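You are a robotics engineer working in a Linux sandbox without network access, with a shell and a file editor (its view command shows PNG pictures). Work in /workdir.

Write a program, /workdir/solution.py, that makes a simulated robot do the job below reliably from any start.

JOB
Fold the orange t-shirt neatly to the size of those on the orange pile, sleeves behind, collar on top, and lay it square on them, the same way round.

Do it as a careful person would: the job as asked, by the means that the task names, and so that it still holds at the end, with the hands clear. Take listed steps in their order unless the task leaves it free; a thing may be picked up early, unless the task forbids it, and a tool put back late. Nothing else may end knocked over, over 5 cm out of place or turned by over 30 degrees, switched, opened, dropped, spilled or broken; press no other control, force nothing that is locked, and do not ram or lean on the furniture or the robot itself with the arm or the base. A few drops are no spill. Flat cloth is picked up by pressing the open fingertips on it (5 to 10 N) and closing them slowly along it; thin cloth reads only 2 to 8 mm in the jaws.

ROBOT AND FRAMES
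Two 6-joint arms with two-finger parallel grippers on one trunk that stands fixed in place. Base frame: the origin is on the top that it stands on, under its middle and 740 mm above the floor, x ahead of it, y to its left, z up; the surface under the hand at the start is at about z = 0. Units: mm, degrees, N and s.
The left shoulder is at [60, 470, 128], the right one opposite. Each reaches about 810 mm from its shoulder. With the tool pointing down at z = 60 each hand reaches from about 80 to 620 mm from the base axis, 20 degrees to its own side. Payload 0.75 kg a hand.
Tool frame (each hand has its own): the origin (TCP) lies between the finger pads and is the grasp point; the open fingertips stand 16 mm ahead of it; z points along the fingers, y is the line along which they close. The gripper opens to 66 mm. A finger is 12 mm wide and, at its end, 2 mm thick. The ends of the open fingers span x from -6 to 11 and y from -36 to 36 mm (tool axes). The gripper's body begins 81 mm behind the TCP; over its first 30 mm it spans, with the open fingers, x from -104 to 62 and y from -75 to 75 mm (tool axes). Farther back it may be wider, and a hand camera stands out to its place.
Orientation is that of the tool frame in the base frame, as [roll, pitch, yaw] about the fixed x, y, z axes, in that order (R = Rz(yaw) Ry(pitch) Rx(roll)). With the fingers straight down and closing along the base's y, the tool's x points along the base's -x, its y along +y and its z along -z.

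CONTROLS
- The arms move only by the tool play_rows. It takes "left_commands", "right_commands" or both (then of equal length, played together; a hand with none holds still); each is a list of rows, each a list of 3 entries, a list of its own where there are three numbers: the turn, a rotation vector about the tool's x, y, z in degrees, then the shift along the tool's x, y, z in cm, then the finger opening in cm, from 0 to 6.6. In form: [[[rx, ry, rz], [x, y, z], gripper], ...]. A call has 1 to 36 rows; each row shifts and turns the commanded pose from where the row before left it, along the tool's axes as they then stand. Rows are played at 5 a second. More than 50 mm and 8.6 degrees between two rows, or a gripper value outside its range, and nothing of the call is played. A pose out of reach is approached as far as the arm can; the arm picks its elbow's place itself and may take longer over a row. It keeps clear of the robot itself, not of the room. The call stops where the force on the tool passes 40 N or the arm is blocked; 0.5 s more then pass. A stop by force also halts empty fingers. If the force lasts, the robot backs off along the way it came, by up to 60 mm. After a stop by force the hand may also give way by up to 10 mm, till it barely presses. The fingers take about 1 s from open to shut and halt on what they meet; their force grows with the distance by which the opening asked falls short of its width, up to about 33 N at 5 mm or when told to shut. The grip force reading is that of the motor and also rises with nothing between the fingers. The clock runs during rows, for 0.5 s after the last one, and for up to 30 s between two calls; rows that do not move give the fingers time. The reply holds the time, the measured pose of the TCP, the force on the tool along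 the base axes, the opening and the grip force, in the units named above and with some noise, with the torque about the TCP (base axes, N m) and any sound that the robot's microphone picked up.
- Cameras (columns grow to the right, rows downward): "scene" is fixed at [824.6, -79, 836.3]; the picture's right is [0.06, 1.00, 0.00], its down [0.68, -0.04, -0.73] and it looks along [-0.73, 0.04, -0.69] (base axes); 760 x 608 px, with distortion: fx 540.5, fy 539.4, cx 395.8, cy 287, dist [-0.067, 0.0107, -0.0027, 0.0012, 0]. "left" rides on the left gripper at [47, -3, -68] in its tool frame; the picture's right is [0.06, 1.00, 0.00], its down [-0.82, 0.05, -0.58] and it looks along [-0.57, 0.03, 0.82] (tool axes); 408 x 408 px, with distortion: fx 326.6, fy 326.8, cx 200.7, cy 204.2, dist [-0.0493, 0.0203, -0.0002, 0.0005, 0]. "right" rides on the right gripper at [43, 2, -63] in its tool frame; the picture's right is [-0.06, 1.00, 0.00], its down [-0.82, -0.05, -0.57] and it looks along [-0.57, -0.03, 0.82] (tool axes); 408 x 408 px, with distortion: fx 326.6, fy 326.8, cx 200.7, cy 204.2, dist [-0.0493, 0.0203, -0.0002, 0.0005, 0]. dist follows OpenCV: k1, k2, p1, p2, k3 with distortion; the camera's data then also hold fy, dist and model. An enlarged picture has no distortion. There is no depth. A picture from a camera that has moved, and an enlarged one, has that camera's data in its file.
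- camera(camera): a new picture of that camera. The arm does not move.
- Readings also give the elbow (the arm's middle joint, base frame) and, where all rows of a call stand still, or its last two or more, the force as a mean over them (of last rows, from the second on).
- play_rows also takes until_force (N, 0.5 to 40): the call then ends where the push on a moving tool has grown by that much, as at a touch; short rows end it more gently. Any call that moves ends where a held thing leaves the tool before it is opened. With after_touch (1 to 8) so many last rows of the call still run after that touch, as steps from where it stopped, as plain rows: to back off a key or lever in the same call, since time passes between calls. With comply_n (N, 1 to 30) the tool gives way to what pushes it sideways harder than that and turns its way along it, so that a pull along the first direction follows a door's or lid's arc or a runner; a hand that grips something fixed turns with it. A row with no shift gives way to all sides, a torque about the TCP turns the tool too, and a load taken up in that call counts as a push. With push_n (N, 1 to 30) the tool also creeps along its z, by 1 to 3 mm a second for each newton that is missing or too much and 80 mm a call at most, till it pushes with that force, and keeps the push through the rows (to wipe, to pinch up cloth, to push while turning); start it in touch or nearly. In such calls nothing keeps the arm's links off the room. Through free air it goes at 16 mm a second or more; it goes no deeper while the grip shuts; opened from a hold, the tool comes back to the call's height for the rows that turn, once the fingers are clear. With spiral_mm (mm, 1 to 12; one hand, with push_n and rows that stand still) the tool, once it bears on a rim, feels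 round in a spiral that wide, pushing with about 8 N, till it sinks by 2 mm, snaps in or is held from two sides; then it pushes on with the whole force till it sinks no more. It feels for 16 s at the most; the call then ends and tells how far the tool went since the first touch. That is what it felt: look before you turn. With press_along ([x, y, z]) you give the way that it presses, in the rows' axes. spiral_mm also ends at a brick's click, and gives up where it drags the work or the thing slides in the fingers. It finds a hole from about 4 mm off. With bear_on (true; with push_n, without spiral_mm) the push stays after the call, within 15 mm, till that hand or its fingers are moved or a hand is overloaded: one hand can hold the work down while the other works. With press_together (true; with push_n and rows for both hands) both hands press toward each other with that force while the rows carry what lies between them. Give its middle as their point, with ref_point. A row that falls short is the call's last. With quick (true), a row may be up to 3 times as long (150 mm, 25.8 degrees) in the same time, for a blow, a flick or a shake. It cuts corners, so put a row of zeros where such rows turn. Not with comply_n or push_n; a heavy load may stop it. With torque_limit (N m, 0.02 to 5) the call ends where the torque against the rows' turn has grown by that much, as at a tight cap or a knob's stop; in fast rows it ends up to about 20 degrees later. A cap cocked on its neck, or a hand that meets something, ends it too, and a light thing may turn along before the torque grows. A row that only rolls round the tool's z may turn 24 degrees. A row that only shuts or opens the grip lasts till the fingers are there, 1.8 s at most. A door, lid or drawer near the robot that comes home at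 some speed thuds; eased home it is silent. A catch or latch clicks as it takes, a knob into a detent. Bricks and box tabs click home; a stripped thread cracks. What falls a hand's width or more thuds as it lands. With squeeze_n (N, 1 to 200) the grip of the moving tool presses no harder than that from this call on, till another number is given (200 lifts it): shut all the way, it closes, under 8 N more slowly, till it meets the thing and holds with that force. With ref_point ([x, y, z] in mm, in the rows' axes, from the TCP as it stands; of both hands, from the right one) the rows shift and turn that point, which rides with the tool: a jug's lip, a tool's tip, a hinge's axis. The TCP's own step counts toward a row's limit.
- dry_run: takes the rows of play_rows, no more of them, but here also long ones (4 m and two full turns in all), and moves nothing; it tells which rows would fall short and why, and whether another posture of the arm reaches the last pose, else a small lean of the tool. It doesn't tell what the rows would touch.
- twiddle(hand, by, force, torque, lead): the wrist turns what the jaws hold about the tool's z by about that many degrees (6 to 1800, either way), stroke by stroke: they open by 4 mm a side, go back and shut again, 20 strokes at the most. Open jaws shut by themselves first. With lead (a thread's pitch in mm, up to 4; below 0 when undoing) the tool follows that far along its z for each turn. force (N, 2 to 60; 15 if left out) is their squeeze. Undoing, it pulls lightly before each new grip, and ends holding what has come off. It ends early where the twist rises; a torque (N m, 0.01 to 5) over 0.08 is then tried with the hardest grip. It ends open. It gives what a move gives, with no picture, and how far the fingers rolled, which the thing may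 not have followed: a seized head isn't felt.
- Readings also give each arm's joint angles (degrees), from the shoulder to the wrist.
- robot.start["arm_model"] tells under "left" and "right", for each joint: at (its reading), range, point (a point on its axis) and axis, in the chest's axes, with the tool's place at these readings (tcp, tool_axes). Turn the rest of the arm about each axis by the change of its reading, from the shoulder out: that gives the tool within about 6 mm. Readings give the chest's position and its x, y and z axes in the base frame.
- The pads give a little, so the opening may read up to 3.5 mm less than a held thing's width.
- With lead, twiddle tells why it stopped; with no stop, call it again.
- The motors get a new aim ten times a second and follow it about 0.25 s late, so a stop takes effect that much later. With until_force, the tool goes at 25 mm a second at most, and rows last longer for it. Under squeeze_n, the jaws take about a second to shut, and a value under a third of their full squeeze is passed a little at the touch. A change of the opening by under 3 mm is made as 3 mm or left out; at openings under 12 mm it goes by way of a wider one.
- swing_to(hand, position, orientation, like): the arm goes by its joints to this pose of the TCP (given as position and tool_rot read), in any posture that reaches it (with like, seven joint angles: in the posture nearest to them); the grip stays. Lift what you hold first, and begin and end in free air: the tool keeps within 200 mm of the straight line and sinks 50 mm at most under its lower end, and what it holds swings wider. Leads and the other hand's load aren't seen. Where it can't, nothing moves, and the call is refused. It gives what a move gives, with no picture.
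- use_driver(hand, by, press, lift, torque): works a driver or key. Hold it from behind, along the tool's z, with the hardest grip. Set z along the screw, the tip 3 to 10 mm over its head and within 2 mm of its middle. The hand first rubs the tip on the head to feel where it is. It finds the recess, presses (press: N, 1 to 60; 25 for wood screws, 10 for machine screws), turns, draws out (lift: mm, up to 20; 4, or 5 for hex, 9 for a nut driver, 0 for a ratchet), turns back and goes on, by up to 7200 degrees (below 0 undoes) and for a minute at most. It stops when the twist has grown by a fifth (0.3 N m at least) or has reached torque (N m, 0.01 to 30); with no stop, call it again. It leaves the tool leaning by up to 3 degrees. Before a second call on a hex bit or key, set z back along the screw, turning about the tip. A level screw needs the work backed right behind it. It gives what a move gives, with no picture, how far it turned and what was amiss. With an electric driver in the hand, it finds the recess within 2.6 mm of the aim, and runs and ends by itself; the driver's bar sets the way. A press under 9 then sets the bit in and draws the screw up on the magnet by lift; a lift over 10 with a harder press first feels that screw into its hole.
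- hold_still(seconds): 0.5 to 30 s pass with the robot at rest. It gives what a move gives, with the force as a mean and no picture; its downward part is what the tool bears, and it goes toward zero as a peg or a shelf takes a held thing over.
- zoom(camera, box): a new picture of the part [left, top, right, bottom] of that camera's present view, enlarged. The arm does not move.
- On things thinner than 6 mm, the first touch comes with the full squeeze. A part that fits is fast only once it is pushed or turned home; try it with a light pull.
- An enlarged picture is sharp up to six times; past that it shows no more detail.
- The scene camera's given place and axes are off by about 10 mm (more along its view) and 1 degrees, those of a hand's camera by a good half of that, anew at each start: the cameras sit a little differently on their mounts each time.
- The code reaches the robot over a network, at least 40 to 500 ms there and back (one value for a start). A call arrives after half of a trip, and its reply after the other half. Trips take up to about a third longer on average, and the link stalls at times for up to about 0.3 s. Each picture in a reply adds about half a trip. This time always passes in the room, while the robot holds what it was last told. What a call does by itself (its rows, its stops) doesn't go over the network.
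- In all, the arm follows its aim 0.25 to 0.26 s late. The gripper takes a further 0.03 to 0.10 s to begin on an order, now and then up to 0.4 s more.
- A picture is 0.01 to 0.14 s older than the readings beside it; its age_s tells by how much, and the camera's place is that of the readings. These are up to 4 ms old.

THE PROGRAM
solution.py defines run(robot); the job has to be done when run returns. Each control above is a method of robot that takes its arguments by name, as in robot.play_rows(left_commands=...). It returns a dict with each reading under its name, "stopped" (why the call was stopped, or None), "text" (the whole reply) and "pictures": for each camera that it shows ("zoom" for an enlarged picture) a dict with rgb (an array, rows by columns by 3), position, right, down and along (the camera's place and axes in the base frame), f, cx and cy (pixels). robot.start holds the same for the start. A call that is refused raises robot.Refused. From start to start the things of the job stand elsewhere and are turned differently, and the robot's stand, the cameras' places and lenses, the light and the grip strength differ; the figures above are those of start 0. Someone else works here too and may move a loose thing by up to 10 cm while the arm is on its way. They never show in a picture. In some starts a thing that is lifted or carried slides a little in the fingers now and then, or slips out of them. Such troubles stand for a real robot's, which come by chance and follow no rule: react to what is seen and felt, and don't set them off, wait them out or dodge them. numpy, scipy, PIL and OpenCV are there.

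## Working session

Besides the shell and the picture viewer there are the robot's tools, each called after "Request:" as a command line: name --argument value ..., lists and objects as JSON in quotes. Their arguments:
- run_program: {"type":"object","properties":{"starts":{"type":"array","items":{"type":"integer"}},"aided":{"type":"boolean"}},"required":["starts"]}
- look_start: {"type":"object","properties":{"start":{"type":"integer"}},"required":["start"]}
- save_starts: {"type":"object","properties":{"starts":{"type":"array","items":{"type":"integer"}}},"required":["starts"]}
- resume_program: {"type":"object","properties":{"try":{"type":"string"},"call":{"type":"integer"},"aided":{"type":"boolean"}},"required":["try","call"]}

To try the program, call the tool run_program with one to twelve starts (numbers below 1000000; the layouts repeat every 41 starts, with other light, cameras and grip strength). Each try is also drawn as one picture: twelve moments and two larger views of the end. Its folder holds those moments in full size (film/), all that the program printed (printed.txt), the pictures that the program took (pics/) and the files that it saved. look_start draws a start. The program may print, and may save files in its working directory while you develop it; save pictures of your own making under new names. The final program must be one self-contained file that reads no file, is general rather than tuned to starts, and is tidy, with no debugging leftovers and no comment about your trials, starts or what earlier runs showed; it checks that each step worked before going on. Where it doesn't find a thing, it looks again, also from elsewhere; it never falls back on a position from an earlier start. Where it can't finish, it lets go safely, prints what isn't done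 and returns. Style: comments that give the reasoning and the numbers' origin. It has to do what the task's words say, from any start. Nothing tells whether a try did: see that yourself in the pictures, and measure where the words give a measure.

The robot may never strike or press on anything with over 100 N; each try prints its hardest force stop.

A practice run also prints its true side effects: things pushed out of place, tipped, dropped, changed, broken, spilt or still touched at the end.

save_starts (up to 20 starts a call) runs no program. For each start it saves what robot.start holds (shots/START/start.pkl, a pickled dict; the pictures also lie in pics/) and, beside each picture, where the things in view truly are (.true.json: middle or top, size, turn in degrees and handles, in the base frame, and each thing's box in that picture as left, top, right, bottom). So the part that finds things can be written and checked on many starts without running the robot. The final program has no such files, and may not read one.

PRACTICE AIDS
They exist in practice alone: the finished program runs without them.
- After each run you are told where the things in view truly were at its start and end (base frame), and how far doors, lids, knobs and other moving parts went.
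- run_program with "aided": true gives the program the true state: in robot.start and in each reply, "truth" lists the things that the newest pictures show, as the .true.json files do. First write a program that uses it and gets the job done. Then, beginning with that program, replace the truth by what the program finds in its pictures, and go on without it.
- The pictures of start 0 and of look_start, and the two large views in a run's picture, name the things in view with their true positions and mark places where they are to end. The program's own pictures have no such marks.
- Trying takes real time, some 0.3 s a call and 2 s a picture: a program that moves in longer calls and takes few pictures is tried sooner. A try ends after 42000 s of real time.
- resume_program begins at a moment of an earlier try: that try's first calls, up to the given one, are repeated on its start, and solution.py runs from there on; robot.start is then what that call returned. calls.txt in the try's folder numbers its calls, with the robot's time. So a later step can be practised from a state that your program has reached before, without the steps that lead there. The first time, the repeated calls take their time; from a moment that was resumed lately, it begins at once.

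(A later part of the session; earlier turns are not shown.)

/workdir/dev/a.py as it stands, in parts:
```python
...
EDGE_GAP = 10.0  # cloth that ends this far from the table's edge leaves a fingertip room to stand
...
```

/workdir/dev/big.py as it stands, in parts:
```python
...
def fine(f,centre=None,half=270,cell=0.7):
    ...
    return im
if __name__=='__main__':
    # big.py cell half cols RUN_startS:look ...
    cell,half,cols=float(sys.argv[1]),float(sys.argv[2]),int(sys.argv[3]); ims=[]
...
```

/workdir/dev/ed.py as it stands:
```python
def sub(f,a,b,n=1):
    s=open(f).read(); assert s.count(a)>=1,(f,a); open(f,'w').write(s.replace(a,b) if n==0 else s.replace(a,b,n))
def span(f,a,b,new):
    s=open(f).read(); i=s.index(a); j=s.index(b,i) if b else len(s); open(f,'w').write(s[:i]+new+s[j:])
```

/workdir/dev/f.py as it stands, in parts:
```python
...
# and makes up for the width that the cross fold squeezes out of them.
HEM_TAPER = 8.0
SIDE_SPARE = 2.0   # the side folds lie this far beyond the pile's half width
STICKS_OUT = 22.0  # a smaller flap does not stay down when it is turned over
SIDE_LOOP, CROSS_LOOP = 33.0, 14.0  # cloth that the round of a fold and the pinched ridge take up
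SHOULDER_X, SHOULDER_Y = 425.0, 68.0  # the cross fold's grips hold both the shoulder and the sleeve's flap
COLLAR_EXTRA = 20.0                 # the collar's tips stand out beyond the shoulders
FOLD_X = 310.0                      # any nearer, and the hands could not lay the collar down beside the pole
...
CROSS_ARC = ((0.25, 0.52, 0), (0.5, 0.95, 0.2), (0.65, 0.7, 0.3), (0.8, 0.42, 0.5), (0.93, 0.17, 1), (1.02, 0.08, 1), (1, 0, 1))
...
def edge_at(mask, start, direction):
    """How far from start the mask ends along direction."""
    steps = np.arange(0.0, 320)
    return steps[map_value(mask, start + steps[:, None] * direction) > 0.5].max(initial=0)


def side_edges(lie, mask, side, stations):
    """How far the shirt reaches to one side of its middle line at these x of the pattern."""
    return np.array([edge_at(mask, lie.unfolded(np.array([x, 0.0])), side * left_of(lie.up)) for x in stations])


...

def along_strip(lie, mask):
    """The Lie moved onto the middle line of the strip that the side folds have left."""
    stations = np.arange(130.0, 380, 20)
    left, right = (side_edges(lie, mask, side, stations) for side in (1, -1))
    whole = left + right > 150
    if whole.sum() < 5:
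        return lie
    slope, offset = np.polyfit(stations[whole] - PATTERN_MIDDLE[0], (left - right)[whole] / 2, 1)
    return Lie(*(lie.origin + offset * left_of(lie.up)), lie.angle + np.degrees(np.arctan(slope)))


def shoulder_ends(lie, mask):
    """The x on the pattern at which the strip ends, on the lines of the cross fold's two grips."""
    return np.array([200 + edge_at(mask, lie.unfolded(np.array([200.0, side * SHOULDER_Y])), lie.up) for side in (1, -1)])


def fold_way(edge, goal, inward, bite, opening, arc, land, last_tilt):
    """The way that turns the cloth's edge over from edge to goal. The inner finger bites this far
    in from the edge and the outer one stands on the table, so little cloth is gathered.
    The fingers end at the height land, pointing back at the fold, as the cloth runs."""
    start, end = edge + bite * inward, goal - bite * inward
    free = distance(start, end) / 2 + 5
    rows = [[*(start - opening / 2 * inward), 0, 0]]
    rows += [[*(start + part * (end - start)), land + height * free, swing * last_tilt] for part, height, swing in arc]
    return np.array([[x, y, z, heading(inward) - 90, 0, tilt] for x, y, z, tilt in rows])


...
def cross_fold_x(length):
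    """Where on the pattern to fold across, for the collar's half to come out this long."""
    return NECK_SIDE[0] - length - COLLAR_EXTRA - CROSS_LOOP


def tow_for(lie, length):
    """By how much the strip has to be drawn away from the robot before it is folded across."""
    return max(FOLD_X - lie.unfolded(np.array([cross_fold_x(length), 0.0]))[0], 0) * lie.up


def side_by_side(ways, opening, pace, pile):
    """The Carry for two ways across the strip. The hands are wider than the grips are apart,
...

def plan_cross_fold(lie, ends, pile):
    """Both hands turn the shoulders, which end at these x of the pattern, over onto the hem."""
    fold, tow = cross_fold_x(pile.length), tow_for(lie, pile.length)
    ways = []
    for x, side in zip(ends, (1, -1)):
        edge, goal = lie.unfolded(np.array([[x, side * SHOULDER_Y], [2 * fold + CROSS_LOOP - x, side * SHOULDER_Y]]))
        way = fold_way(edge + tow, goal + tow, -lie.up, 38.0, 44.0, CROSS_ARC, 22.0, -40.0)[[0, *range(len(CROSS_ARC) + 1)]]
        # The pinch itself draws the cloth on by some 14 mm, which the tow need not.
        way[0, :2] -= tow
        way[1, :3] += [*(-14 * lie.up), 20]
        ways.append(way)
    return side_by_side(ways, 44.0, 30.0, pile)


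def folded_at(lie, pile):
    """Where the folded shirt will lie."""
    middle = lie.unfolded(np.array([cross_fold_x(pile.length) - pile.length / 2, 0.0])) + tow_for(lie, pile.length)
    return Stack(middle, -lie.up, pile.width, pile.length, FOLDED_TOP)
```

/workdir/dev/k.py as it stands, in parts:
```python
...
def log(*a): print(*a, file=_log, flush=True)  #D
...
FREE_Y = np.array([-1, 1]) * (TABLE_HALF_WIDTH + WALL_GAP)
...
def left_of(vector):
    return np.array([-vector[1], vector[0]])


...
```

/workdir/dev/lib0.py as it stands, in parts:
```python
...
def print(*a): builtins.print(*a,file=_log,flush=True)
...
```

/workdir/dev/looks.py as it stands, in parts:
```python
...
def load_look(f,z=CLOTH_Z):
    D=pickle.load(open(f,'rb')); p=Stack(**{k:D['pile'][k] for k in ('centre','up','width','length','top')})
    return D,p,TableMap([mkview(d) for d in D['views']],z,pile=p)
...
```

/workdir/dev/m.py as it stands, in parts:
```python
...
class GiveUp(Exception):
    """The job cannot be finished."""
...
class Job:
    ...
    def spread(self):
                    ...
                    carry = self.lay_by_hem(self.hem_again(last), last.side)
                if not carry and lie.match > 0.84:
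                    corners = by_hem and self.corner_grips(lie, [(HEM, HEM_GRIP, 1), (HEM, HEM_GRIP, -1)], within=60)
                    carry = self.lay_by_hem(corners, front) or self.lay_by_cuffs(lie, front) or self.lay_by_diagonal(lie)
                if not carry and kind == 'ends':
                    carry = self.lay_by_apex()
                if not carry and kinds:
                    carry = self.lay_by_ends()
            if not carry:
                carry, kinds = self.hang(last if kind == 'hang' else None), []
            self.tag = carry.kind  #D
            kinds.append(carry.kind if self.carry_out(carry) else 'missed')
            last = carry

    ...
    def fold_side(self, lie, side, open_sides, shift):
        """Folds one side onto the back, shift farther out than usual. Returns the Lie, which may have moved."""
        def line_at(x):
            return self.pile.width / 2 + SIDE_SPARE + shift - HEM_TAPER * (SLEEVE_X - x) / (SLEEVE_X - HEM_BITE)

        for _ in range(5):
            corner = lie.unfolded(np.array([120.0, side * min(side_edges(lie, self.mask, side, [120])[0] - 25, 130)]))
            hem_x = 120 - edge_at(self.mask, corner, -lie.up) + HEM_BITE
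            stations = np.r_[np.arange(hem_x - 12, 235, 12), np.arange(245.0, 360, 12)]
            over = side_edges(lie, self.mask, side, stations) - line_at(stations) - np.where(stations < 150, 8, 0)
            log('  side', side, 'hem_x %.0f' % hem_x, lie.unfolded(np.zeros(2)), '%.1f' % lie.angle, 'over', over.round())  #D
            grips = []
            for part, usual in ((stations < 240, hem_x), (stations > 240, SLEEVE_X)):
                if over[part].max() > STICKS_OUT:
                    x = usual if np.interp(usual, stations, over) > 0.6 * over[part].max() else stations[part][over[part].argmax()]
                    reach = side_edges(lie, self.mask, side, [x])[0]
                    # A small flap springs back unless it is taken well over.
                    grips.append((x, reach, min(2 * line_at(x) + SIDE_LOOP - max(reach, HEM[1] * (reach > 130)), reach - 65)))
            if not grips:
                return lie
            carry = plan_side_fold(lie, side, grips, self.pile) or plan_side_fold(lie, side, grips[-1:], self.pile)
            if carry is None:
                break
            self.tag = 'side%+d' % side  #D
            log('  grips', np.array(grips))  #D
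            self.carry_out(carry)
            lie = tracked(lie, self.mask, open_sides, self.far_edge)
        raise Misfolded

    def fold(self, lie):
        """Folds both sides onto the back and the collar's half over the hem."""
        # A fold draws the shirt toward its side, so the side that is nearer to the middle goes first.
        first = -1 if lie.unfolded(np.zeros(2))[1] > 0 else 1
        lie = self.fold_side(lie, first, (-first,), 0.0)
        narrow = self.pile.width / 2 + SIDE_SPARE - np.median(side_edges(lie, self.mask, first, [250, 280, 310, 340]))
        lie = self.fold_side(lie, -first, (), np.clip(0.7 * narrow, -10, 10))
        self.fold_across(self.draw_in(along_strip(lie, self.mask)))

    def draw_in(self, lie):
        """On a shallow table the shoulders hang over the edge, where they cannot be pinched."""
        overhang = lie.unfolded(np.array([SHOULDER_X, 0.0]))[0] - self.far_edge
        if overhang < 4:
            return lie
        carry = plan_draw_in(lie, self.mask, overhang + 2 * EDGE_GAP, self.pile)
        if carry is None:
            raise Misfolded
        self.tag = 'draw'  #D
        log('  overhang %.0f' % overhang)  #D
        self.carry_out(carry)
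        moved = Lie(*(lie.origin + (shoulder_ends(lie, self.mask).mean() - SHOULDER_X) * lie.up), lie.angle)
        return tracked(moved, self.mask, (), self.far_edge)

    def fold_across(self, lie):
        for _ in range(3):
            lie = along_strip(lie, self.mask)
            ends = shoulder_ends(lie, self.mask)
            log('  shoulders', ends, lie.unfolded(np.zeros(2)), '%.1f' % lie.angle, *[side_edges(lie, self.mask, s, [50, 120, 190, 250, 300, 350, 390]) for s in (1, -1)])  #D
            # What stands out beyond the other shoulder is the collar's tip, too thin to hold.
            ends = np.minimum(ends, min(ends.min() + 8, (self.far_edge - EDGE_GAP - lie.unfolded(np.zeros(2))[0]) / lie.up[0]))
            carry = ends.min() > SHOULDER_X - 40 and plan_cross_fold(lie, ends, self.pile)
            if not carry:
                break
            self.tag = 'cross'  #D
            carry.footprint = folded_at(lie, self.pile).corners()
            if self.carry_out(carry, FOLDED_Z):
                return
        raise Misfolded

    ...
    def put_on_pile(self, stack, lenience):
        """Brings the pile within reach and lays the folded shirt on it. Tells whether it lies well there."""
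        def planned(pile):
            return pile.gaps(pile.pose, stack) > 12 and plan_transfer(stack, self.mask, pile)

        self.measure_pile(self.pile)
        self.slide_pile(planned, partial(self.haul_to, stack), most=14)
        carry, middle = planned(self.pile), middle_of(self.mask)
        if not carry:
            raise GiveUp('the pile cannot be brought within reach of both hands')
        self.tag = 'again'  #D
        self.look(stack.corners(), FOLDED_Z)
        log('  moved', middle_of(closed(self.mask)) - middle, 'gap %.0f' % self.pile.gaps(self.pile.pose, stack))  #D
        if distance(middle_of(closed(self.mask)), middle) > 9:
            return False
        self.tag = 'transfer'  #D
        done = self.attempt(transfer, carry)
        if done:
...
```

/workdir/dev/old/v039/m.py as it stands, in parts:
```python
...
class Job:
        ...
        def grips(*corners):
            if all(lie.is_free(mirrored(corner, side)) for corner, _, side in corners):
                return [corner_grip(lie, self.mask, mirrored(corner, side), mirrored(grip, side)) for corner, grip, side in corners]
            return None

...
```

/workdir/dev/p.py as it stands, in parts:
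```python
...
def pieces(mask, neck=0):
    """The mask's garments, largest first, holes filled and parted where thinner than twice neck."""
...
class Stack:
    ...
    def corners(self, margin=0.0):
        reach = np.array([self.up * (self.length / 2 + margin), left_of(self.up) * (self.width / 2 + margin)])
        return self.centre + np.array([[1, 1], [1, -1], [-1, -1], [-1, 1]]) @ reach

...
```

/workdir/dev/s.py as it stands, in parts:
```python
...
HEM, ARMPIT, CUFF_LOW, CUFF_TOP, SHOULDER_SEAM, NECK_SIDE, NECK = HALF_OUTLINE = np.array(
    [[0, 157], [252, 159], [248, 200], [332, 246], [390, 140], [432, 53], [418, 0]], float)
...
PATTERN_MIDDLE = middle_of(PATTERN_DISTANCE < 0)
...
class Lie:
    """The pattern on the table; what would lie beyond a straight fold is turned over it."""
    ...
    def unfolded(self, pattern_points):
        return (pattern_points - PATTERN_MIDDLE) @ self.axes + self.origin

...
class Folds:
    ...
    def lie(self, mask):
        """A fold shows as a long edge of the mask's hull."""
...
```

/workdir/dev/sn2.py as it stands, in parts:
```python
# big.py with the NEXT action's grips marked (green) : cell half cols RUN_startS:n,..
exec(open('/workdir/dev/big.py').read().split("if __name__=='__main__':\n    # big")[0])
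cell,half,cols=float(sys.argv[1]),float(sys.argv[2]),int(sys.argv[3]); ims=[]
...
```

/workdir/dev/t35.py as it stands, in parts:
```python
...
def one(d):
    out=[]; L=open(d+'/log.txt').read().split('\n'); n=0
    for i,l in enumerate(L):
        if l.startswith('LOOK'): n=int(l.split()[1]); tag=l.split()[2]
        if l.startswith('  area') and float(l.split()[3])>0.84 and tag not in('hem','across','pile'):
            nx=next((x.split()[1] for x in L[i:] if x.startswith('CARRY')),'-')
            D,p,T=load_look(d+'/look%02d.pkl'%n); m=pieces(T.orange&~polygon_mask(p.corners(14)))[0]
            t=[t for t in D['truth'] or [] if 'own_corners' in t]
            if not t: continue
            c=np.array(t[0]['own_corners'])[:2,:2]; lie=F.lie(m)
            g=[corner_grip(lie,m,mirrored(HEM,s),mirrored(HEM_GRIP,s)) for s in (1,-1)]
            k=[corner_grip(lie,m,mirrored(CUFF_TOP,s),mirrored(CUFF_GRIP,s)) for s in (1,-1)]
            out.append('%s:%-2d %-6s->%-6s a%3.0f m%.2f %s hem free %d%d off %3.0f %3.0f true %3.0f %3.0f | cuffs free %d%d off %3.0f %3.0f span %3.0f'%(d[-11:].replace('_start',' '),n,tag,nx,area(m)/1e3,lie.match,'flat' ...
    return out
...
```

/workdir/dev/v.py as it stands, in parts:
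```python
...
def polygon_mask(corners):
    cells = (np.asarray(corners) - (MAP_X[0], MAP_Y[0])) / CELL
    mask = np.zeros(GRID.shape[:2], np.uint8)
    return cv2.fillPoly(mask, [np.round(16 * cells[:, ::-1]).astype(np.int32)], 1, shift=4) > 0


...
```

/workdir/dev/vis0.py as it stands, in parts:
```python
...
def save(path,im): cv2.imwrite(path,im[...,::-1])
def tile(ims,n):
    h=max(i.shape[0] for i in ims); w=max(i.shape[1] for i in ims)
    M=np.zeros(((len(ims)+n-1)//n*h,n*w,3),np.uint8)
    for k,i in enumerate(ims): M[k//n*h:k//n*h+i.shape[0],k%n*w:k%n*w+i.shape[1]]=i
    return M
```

View /tmp/a.png

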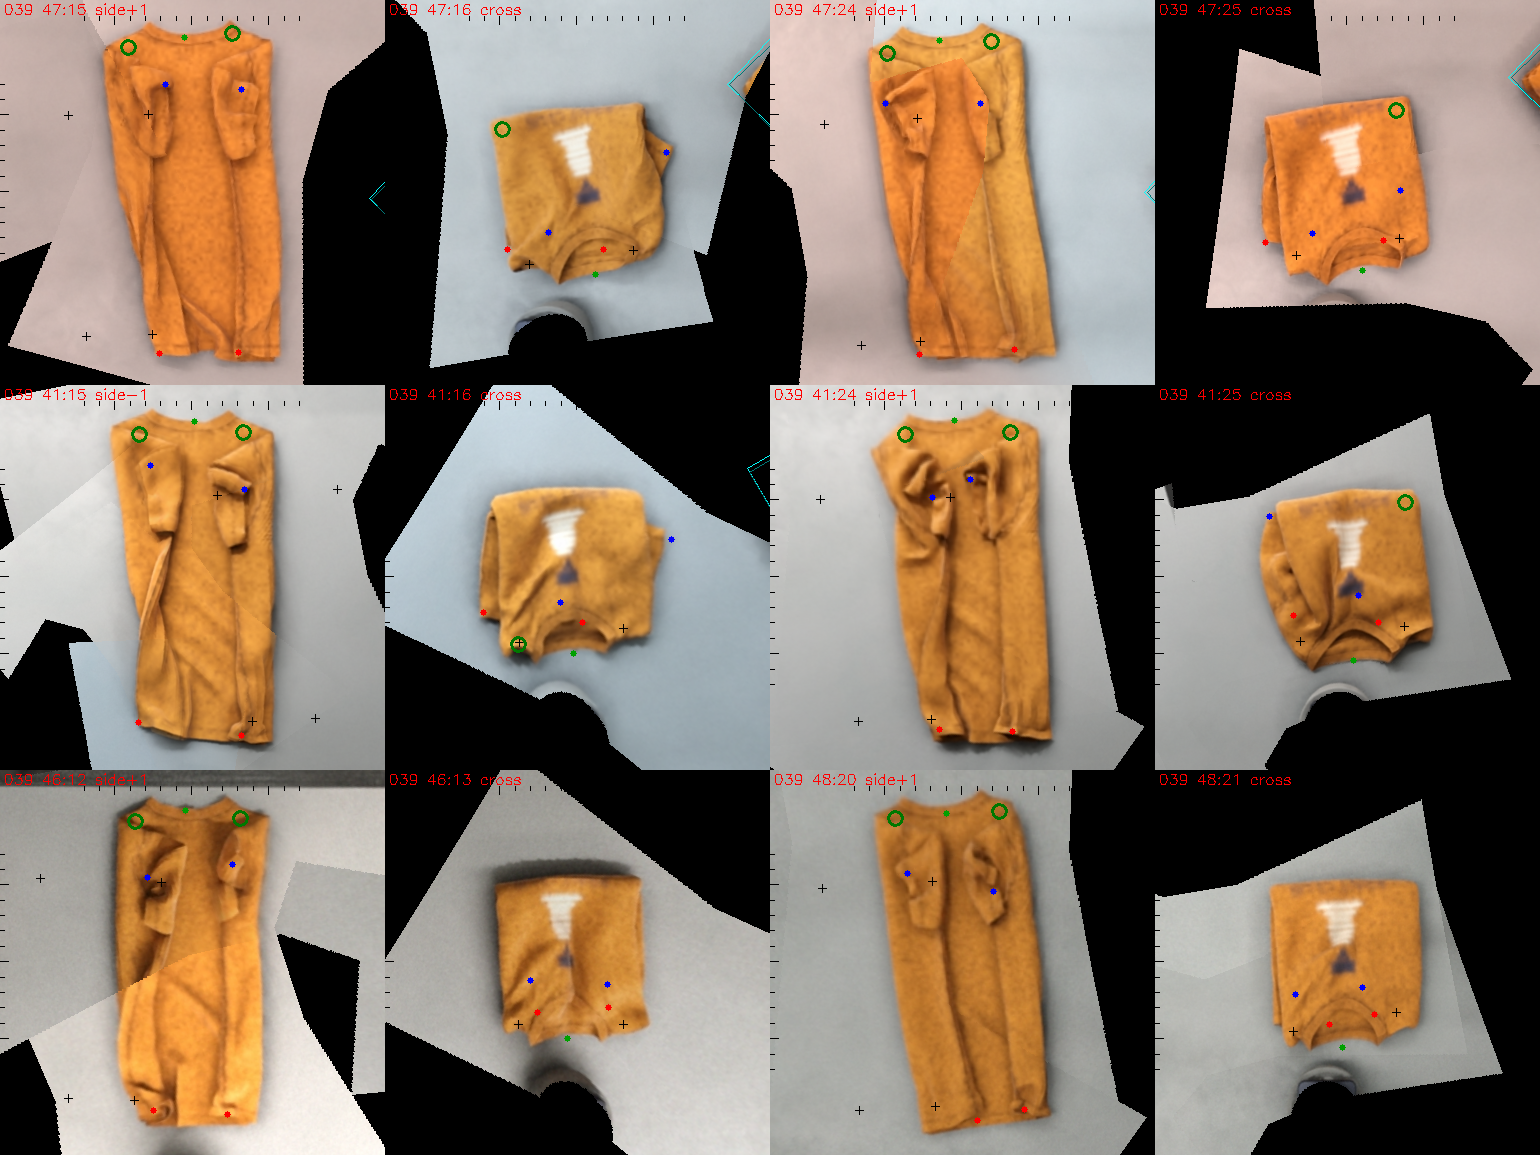

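```bash
cd /workdir/dev; cat > t36.py <<'E'
import glob,re,sys,numpy as np
num=lambda s:[float(x) for x in re.findall(r'-?\d+\.?\d*',s.replace('float64',''))]
R=[]
for d in [d for r in sys.argv[1:] for d in sorted(glob.glob(f'/workdir/runs/{r}_*'))]:
    st=None
    for l in open(d+'/log.txt'):
        if l.startswith('  shoulders'): st=num(l)
        if l.startswith('  folded') and st:
            e=np.array(st[5:19]).reshape(2,7); f=num(l)
            print(d[-11:], 'hem',st[2:5],'ends',st[:2],e[0].astype(int),e[1].astype(int),'W',e.sum(0).astype(int),'->',f[:2],f[4]); R.append(np.r_[e.ravel(),f[0]]); st=None
R=np.array(R); print(R.mean(0).round(),R.std(0).round())
E
python t36.py 038 039
```

```text
038_start23 hem [97.6, 8.1, 1.1504271915573623] ends [220.0, 226.0] [95 96 95 91 92 95 96] [88 91 94 94 91 94 92] W [183 187 189 185 183 189 188] -> [190.0, 214.0] 0.76
038_start26 hem [105.2, -12.0, 0.386546878480873] ends [218.0, 234.0] [ 86  88  89  99  98  98 100] [ 69  87  94  94  95 105 103] W [155 175 183 193 193 203 203] -> [218.0, 224.0] 1.53
038_start26 hem [111.4, 3.6, -0.4504100084550566] ends [223.0, 228.0] [77 94 96 95 95 98 98] [64 87 99 97 94 95 93] W [141 181 195 192 189 193 191] -> [188.0, 217.0] 0.63
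038_start28 hem [119.8, -12.6, 2.648169362759533] ends [229.0, 221.0] [89 90 90 90 89 91 91] [94 92 91 88 90 92 94] W [183 182 181 178 179 183 185] -> [184.0, 228.0] 0.17
038_start29 hem [118.4, -12.9, 2.9060939036689373] ends [233.0, 213.0] [79 91 96 95 94 94 94] [82 92 95 94 93 96 98] W [161 183 191 189 187 190 192] -> [189.0, 223.0] 0.37
038_start31 hem [66.3, -25.0, -1.0301578588062092] ends [237.0, 203.0] [64 78 89 90 93 90 80] [73 88 84 85 92 93 86] W [137 166 173 175 185 183 166] -> [183.0, 218.0] 0.72
038_start33 hem [114.5, -11.4, 5.885253197563253] ends [231.0, 221.0] [72 76 95 95 94 90 90] [87 92 89 89 92 96 94] W [159 168 184 184 186 186 184] -> [214.0, 237.0] 1.58
038_start33 hem [123.9, 1.7, 4.005165473007109] ends [214.0, 229.0] [73 95 96 94 92 95 98] [94 97 96 94 93 95 98] W [167 192 192 188 185 190 196] -> [192.0, 219.0] 0.51
038_start34 hem [111.5, -1.7, 4.348397806081753] ends [233.0, 221.0] [69 77 92 94 96 96 95] [ 71  86  89  92  94 100 103] W [140 163 181 186 190 196 198] -> [184.0, 209.0] 0.85
038_start36 hem [107.8, -16.9, 8.756936508975777] ends [228.0, 224.0] [75 80 88 92 91 93 91] [ 78  85  90  88  90  94 100] W [153 165 178 180 181 187 191] -> [203.0, 211.0] 1.0
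038_start36 hem [119.3, -4.6, 0.9357439883105488] ends [226.0, 224.0] [74 83 90 91 92 93 95] [85 86 89 88 91 94 97] W [159 169 179 179 183 187 192] -> [185.0, 215.0] 0.66
038_start38 hem [113.8, 3.9, -0.204044519371807] ends [230.0, 223.0] [ 87  91  93  91  88  96 100] [97 94 92 93 93 93 95] W [184 185 185 184 181 189 195] -> [182.0, 220.0] 0.48
038_start39 hem [110.8, -8.9, 3.056398025723258] ends [224.0, 231.0] [ 63  81  94  98  98 101 103] [ 86  90  90  97  98 103 105] W [149 171 184 195 196 204 208] -> [193.0, 217.0] 0.99
039_start41 hem [112.0, -11.1, 4.2] ends [433.0, 418.0] [ 94  91  88  98  98 101 104] [ 79  86  91  94  97 101 104] W [173 177 179 192 195 202 208] -> [225.0, 227.0] 1.95
039_start41 hem [115.8, -17.8, 4.8] ends [430.0, 419.0] [ 78  87  95  96  89  99 113] [ 87  91  93  93  94 100 102] W [165 178 188 189 183 199 215] -> [211.0, 232.0] 1.26
039_start41 hem [114.9, -32.5, 12.0] ends [423.0, 415.0] [ 80  96  88  91  97 104  96] [ 76  85  93  92  97 101 103] W [156 181 181 183 194 205 199] -> [227.0, 213.0] 2.06
039_start42 hem [120.3, -14.2, 3.0] ends [424.0, 427.0] [86 93 97 98 95 94 92] [89 97 98 96 92 96 98] W [175 190 195 194 187 190 190] -> [186.0, 223.0] 0.21
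039_start43 hem [114.2, -23.5, 9.9] ends [424.0, 426.0] [74 79 87 93 94 95 95] [ 77  82  87  87  92  98 103] W [151 161 174 180 186 193 198] -> [189.0, 218.0] 0.59
039_start44 hem [113.1, 10.9, 1.1] ends [425.0, 424.0] [79 93 96 95 94 95 96] [ 93  98  95  92  93  98 101] W [172 191 191 187 187 193 197] -> [194.0, 223.0] 0.4
039_start45 hem [111.3, -14.4, 1.5] ends [435.0, 414.0] [79 87 90 90 91 94 92] [81 91 89 89 90 96 91] W [160 178 179 179 181 190 183] -> [177.0, 213.0] 0.34
039_start46 hem [89.2, -5.5, 0.4] ends [422.0, 424.0] [78 93 93 96 96 94 92] [ 89  94  94  91  91  97 101] W [167 187 187 187 187 191 193] -> [190.0, 223.0] 0.43
039_start47 hem [133.1, -32.2, 7.3] ends [430.0, 430.0] [ 89  89  99 106 105 105 104] [ 83  92  99 101 103 110 117] W [172 181 198 207 208 215 221] -> [209.0, 226.0] 1.36
039_start47 hem [120.8, -14.8, 7.9] ends [427.0, 424.0] [89 86 96 98 97 98 97] [ 94  96  95  93  96 101 104] W [183 182 191 191 193 199 201] -> [209.0, 232.0] 1.09
039_start47 hem [125.5, -9.0, 2.3] ends [432.0, 423.0] [78 83 98 98 98 95 96] [83 90 95 94 96 98 99] W [161 173 193 192 194 193 195] -> [212.0, 234.0] 1.26
039_start47 hem [126.1, -7.3, 4.5] ends [425.0, 428.0] [78 84 95 95 97 93 92] [ 77  91  88  91  96  99 100] W [155 175 183 186 193 192 192] -> [208.0, 220.0] 1.07
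039_start48 hem [123.8, -23.8, 6.9] ends [430.0, 422.0] [83 91 94 95 95 95 96] [85 90 96 96 95 95 90] W [168 181 190 191 190 190 186] -> [197.0, 221.0] 0.41
039_start49 hem [50.2, 6.2, 4.5] ends [426.0, 430.0] [ 83  94  98 101 101  99  96] [105  98  98 101 100 100  99] W [188 192 196 202 201 199 195] -> [194.0, 219.0] 0.51
039_start55 hem [28.6, -12.4, 2.7] ends [420.0, 429.0] [99 97 96 95 93 95 97] [ 88  96  97  92  92  94 102] W [187 193 193 187 185 189 199] -> [192.0, 231.0] 0.33
039_start71 hem [-42.8, -9.0, -0.2] ends [423.0, 430.0] [  0 100 100  98  96  99  97] [  0  91  98 101 100  92 100] W [  0 191 198 199 196 191 197] -> [216.0, 225.0] 1.5
039_start71 hem [-19.2, 24.8, -6.1] ends [421.0, 433.0] [ 81 100  98  97  95  99 103] [95 97 98 99 98 97 98] W [176 197 196 196 193 196 201] -> [211.0, 211.0] 1.24
[ 78.  89.  94.  95.  95.  96.  96.  82.  91.  93.  93.  94.  97.  99.
 198.] [17.  7.  4.  4.  4.  4.  6. 18.  4.  4.  4.  3.  4.  6. 14.]
```

```bash
cd /workdir/dev; cat ed.py; cat > /tmp/e1.py <<'E'
from ed import *
sub('f.py','''HEM_TAPER = 8.0
SIDE_SPARE = 2.0   # the side folds lie this far beyond the pile's half width
STICKS_OUT = 22.0  # a smaller flap does not stay down when it is turned over
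''','''HEM_TAPER = 3.0
SIDE_INSET = 4.0   # the side folds lie this far inside the pile's half width, since the strip bulges at the shoulders
STICKS_OUT = 32.0  # a smaller flap does not stay down when it is turned over
''')
sub('f.py','''SHOULDER_X, SHOULDER_Y = 425.0, 68.0  # the cross fold's grips hold both the shoulder and the sleeve's flap
''','''SHOULDER_X, SHOULDER_Y = 422.0, 73.0  # the shoulder's edge, where the cross fold usually grips it
# A sleeve that is not pinched with its shoulder swings open. Its flap begins some 25 mm below the
# shoulder's edge at 20 mm from the strip's side, and ever lower farther in.
FROM_SIDE, CROSS_BITE, CROSS_OPENING = 20.0, 46.0, 52.0
''')
span('f.py','def along_strip','def fold_way','''def along_strip(lie, mask):
    """The Lie moved onto the middle line of the strip that the side folds have left."""
    stations = np.arange(40.0, 400, 20)
    left, right = (side_edges(lie, mask, side, stations) for side in (1, -1))
    whole = left + right > 135
    if whole.sum() < 5:
        return lie
    slope, offset = np.polyfit(stations[whole] - PATTERN_MIDDLE[0], (left - right)[whole] / 2, 1)
    return Lie(*(lie.origin + offset * left_of(lie.up)), lie.angle + np.degrees(np.arctan(slope)))


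def shoulder_edges(lie, mask):
    """The points of the pattern at which the strip ends, on the lines of the cross fold's two grips."""
    edges = []
    for side in (1, -1):
        y = side * np.clip(np.median(side_edges(lie, mask, side, [360, 375, 390])) - FROM_SIDE, 58, 92)
        edges.append([200 + edge_at(mask, lie.unfolded(np.array([200.0, side * min(abs(y), SHOULDER_Y)])), lie.up)
                      - SHOULDER_SLOPE * max(abs(y) - SHOULDER_Y, 0), y])
    return np.array(edges)


''')
sub('f.py','FROM_SIDE, CROSS_BITE','SHOULDER_SLOPE = 0.48  # of the pattern, from the neck down to the sleeve\nFROM_SIDE, CROSS_BITE',1) if 0 else None
sub('f.py','''COLLAR_EXTRA = 20.0 ''','''SHOULDER_SLOPE = (NECK_SIDE[0] - SHOULDER_SEAM[0]) / (SHOULDER_SEAM[1] - NECK_SIDE[1])
COLLAR_EXTRA = 20.0 ''')
span('f.py','def plan_cross_fold','def folded_at','''def plan_cross_fold(lie, edges, pile):
    """Both hands turn the shoulders, which end at these points of the pattern, over onto the hem."""
    fold, tow = cross_fold_x(pile.length), tow_for(lie, pile.length)
    ways = []
    for x, y in edges:
        edge, goal = lie.unfolded(np.array([[x, y], [2 * fold + CROSS_LOOP - x, np.clip(y, -SHOULDER_Y - 3, SHOULDER_Y + 3)]]))
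        way = fold_way(edge + tow, goal + tow, -lie.up, CROSS_BITE, CROSS_OPENING, CROSS_ARC, 22.0, -40.0)
        way = np.vstack([way[0], way])
        # The inner finger stands on four layers, so the jaws tilt for the outer one to reach the table.
        way[0] += [*-tow, 0, 0, 0, 5]
        # The pinch itself draws the cloth on by a third of the opening, which the tow need not.
        way[1, :3] += [*(-CROSS_OPENING / 3 * lie.up), 20]
        ways.append(way)
    return side_by_side(ways, CROSS_OPENING, 30.0, pile)


''')
sub('m.py','self.pile.width / 2 + SIDE_SPARE + shift','self.pile.width / 2 - SIDE_INSET + shift')
sub('m.py','narrow = self.pile.width / 2 + SIDE_SPARE - np.median','narrow = self.pile.width / 2 - SIDE_INSET + BULGE - np.median') if 0 else None
sub('m.py','narrow = self.pile.width / 2 + SIDE_SPARE - np.median','narrow = self.pile.width / 2 - SIDE_INSET - np.median')
sub('m.py','''            log('  side', side,''','''            if not open_sides:
                # A strip that has been drawn aside as a whole does not stick out.
                over -= np.clip(line_at(stations) - side_edges(lie, self.mask, -side, stations), 0, 25)
            log('  side', side,''')
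sub('m.py','(shoulder_ends(lie, self.mask).mean() - SHOULDER_X)','(shoulder_edges(lie, self.mask)[:, 0].mean() - SHOULDER_X)')
span('m.py','            ends = shoulder_ends(lie, self.mask)','            if not carry:\n                break\n            self.tag = \'cross\'','''            edges = shoulder_edges(lie, self.mask)
            log('  shoulders', edges[:, 0], lie.unfolded(np.zeros(2)), '%.1f' % lie.angle, *[side_edges(lie, self.mask, s, [50, 120, 190, 250, 300, 350, 390]) for s in (1, -1)], edges[:, 1])  #D
            # What stands out beyond the other shoulder is the collar's tip, too thin to hold.
            on_table = (self.far_edge - EDGE_GAP - lie.unfolded(np.zeros(2))[0]) / lie.up[0]
            edges[:, 0] = np.minimum(edges[:, 0], min(edges[:, 0].min() + 10, on_table))
            carry = edges[:, 0].min() > SHOULDER_X - 40 and plan_cross_fold(lie, edges, self.pile)
''')
sub('m.py','''            raise GiveUp('the pile cannot be brought within reach of both hands')''','''            raise Misfolded''')
E
python /tmp/e1.py; grep -n "SIDE_SPARE\|shoulder_ends\|SHOULDER_X\|SHOULDER_Y" *.py | grep -v "^e[0-9]\|^t[0-9]"; cat t34.py | head -30
```

```text
def sub(f,a,b,n=1):
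    s=open(f).read(); assert s.count(a)>=1,(f,a); open(f,'w').write(s.replace(a,b) if n==0 else s.replace(a,b,n))
def span(f,a,b,new):
    s=open(f).read(); i=s.index(a); j=s.index(b,i) if b else len(s); open(f,'w').write(s[:i]+new+s[j:])
f.py:12:SIDE_SPARE = 2.0   # the side folds lie this far beyond the pile's half width
f.py:15:SHOULDER_X, SHOULDER_Y = 425.0, 68.0  # the cross fold's grips hold both the shoulder and the sleeve's flap
f.py:75:def shoulder_ends(lie, mask):
f.py:77:    return np.array([200 + edge_at(mask, lie.unfolded(np.array([200.0, side * SHOULDER_Y])), lie.up) for side in (1, -1)])
f.py:152:        edge, goal = lie.unfolded(np.array([[x, side * SHOULDER_Y], [2 * fold + CROSS_LOOP - x, side * SHOULDER_Y]]))
m.py:351:            return self.pile.width / 2 + SIDE_SPARE + shift - HEM_TAPER * (SLEEVE_X - x) / (SLEEVE_X - HEM_BITE)
m.py:382:        narrow = self.pile.width / 2 + SIDE_SPARE - np.median(side_edges(lie, self.mask, first, [250, 280, 310, 340]))
m.py:388:        overhang = lie.unfolded(np.array([SHOULDER_X, 0.0]))[0] - self.far_edge
m.py:397:        moved = Lie(*(lie.origin + (shoulder_ends(lie, self.mask).mean() - SHOULDER_X) * lie.up), lie.angle)
m.py:403:            ends = shoulder_ends(lie, self.mask)
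m.py:407:            carry = ends.min() > SHOULDER_X - 40 and plan_cross_fold(lie, ends, self.pile)
z.py:240:    shoulders = [lie.unfolded(np.array([425.0, side * SHOULDER_Y])) for side in (1, -1)]
z.py:273:        for x, y, easy in ((405, SHOULDER_Y, 580), (collar_end + 40, SHOULDER_Y, 580), (*HEM_GRIP, 570), (480, HEM_GRIP[1], 660)):
import os
os.environ['MODS']='k.py v.py c.py y.py p.py s.py a.py g.py f.py u.py w.py m.py'
exec(open('/workdir/dev/d.py').read())
FREE_Y[:]=[-620,650]
P=Stack(np.array([0,0.]),toward(0),177,222,42.)
old=Carry.__init__
def init(self,ways,*a,**k):
    for h,w in ways.items():
        for f in (1,-1):
          n=next((n for n in range(1,len(w)+1) if solve_path(h,w[:n],0,f,False,20.,HOVER_Z) is None),None); print(h,f,'fails at',n)
          if n:
           q2=None
           for *pt,yaw,lean,tilt in w[:n]:
            ax=tool_axes(yaw+90*(1-f),f*lean,f*tilt); q=inverse(h,np.array(pt)-ax@FINGERTIP,ax)
            q2=posture(h,np.array(pt),yaw+90*(1-f),False,f*lean,f*tilt,q2)
            print('   ',np.round(pt),q.round(),allowed(h,q),q2 is not None and (q2.round(),round(np.degrees(np.arccos(forward(h,q2)[3][:,2]@ax[:,2])))))
    old(self,ways,*a,**k)
Carry.__init__=init
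for x,y,a in ((190,0,18),(170,0,12)):
    st=Stack(np.array([x,y*1.]),toward(180.+a),189,222,36.); plan_transfer(st,polygon_mask(st.corners()),P.at(np.array([335,245,175.])))Traceback (most recent call last):
  File "/tmp/e1.py", line 1, in <module>
    from ed import *
ModuleNotFoundError: No module named 'ed'
```

```bash
cd /workdir/dev; PYTHONPATH=. python /tmp/e1.py; grep -n "SIDE_SPARE\|shoulder_ends" [a-y].py; cat > t37.py <<'E'
# cross fold plans on stored strips
import os
os.environ['MODS']='k.py v.py c.py y.py p.py s.py a.py g.py f.py u.py w.py m.py'
exec(open('/workdir/dev/big.py').read().split("if __name__=='__main__':\n    # big")[0])
import re
num=lambda s:[float(x) for x in re.findall(r'-?\d+\.?\d*',s.replace('float64',''))]
def mk(h,a):
    l=Lie(0,0,a); return Lie(*(np.array(h)-l.unfolded(np.zeros(2))),a)
ims=[]
for d in [d for r in sys.argv[1:] for d in sorted(glob.glob(f'/workdir/runs/{r}_*'))]:
    n=0
    for l in open(d+'/log.txt'):
        if l.startswith('LOOK'): n=int(l.split()[1])
        if l.startswith('  shoulders'):
            w=num(l); lie=mk(w[2:4],w[4]); f=d+'/look%02d.pkl'%n
            D,p,T=load_look(f); mask=pieces(T.orange&~polygon_mask(p.corners(14)))[0]
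            FREE_Y[:]=D.get('free',[-620,650])
            lie=along_strip(lie,mask); edges=shoulder_edges(lie,mask)
            on_table=(D['edge']-EDGE_GAP-lie.unfolded(np.zeros(2))[0])/lie.up[0]
            e0=edges.copy(); edges[:,0]=np.minimum(edges[:,0],min(edges[:,0].min()+10,on_table))
            c=plan_cross_fold(lie,edges,p)
            print(d[-11:],n,'%.1f'%lie.angle,e0.round().ravel(),edges[:,0].round(),c and '%.2f'%c.strain, c and [w[0,4] for w in c.ways.values()],flush=True)
            cen=lie.unfolded(np.array([300.,0])); half,cell=170,1.3
            im=fine(f,cen,half,cell); q=lambda p:tuple(int(a) for a in (im.shape[0]-1-(np.array(p[:2])-cen+half)/cell)[::-1])
            if c:
                for w in c.ways.values():
                    for s in (1,-1): cv2.line(im,q(w[0,:2]+s*26*lie.up+6*left_of(lie.up)),q(w[0,:2]+s*26*lie.up-6*left_of(lie.up)),(0,0,255),2)
            ims.append(im)
save('/tmp/a.png',tile(ims,6))
E
OMP_NUM_THREADS=1 python t37.py 039 038
```

```text
039_start41 15 2.8 [425.  86. 412. -81.] [422. 412.] 0.12 [np.float64(-38.0), np.float64(38.0)]
039_start41 24 5.7 [419.  86. 412. -84.] [419. 412.] 0.16 [np.float64(-38.0), np.float64(38.0)]
039_start41 37 11.5 [417.  78. 405. -83.] [415. 405.] 0.26 [np.float64(-46.0), np.float64(46.0)]
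039_start42 25 3.1 [422.  73. 423. -78.] [422. 423.] 0.14 [np.float64(-38.0), np.float64(38.0)]
039_start43 18 10.1 [421.  75. 423. -81.] [421. 423.] 0.20 [np.float64(-38.0), np.float64(38.0)]
039_start44 8 2.0 [424.  72. 418. -80.] [424. 418.] 0.12 [np.float64(-38.0), np.float64(38.0)]
039_start45 15 2.1 [432.  72. 412. -73.] [422. 412.] 0.14 [np.float64(-38.0), np.float64(38.0)]
039_start46 12 0.8 [420.  72. 417. -82.] [420. 417.] 0.13 [np.float64(-38.0), np.float64(38.0)]
039_start47 15 6.7 [421.  87. 415. -92.] [421. 415.] 0.18 [np.float64(-38.0), np.float64(38.0)]
039_start47 24 8.4 [422.  77. 416. -83.] [422. 416.] 0.17 [np.float64(-38.0), np.float64(38.0)]
039_start47 32 2.7 [430.  76. 417. -79.] [427. 417.] 0.14 [np.float64(-38.0), np.float64(38.0)]
039_start47 42 4.9 [425.  73. 423. -80.] [425. 423.] 0.14 [np.float64(-38.0), np.float64(38.0)]
039_start48 20 7.0 [426.  76. 421. -73.] [426. 421.] 0.17 [np.float64(-38.0), np.float64(38.0)]
039_start49 15 5.8 [424.  75. 422. -83.] [424. 422.] 0.12 [np.float64(-38.0), np.float64(38.0)]
039_start55 45 3.0 [422.  73. 422. -75.] [422. 422.] 0.14 [np.float64(-38.0), np.float64(38.0)]
039_start55 46 2.2 [421.  79. 429. -80.] [421. 429.] 0.12 [np.float64(-38.0), np.float64(38.0)]
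039_start63 31 7.5 [436.  78. 411. -77.] [392. 392.] 0.13 [np.float64(-38.0), np.float64(38.0)]
039_start71 17 -1.0 [420.  78. 422. -75.] [420. 422.] 0.12 [np.float64(-38.0), np.float64(38.0)]
039_start71 33 -5.1 [416.  79. 426. -77.] [416. 426.] 0.14 [np.float64(-38.0), np.float64(38.0)]
038_start23 13 0.6 [416.  77. 423. -74.] [416. 423.] 0.12 [np.float64(-38.0), np.float64(38.0)]
038_start26 19 -0.9 [411.  83. 426. -82.] [411. 421.] 0.12 [np.float64(-38.0), np.float64(38.0)]
038_start26 29 -1.3 [417.  79. 425. -74.] [417. 425.] 0.14 [np.float64(-38.0), np.float64(38.0)]
038_start28 8 3.1 [429.  71. 417. -74.] [427. 417.] 0.16 [np.float64(-38.0), np.float64(38.0)]
038_start29 8 3.0 [431.  74. 409. -77.] [419. 409.] 0.14 [np.float64(-38.0), np.float64(38.0)]
038_start31 24 0.1 [438.  63. 400. -72.] [410. 400.] 0.16 [np.float64(-38.0), np.float64(38.0)]
038_start32 39 3.8 [430.  70. 423. -71.] [430. 423.] 0.16 [np.float64(-38.0), np.float64(38.0)]
038_start33 15 7.4 [433.  68. 417. -77.] [427. 417.] 0.17 [np.float64(-38.0), np.float64(38.0)]
038_start33 24 0.2 [436.  68. 413. -77.] [423. 413.] 0.16 [np.float64(-38.0), np.float64(38.0)]
038_start33 25 -4.7 [200.  58. 200. -58.] [200. 200.] 0.18 [np.float64(-38.0), np.float64(38.0)]
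038_start33 33 4.5 [419.  72. 431. -75.] [419. 429.] 0.14 [np.float64(-38.0), np.float64(38.0)]
038_start33 34 5.2 [416.  77. 429. -82.] [416. 426.] 0.14 [np.float64(-38.0), np.float64(38.0)]
038_start34 15 4.7 [429.  76. 414. -82.] [424. 414.] 0.14 [np.float64(-38.0), np.float64(38.0)]
038_start36 12 9.0 [427.  72. 416. -78.] [426. 416.] 0.18 [np.float64(-38.0), np.float64(38.0)]
038_start36 19 1.8 [424.  73. 420. -77.] [424. 420.] 0.14 [np.float64(-38.0), np.float64(38.0)]
038_start38 23 0.6 [426.  77. 419. -75.] [426. 419.] 0.12 [np.float64(-38.0), np.float64(38.0)]
038_start39 20 4.8 [421.  80. 421. -88.] [421. 421.] 0.16 [np.float64(-38.0), np.float64(38.0)]
```

View /tmp/a.png

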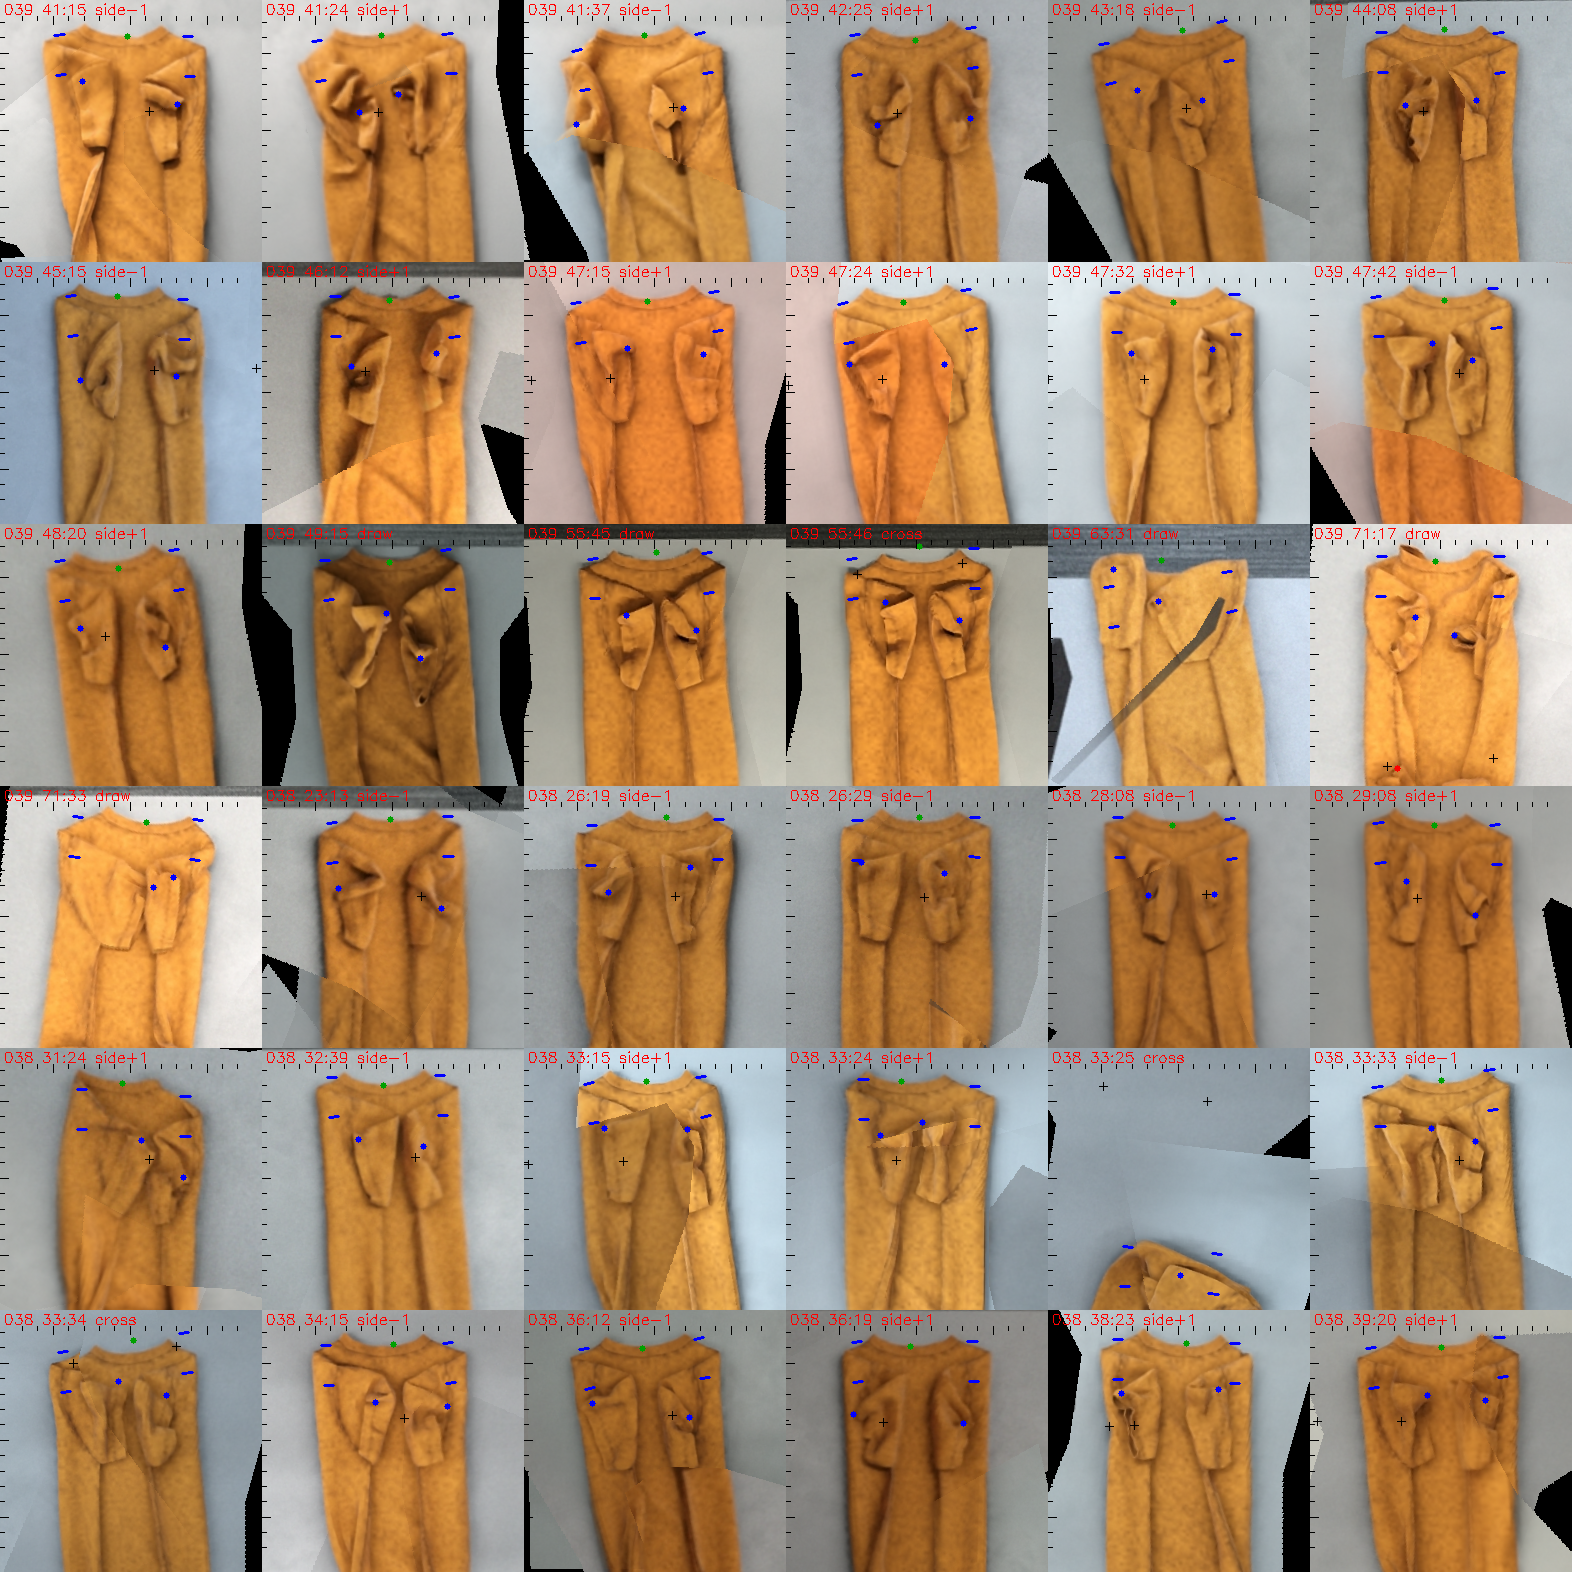

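Request:
save_starts --starts '[47]'

```text
shots/47: start.pkl, pics/000_scene.true.json, pics/000_right.true.json, pics/000_left.true.json
```

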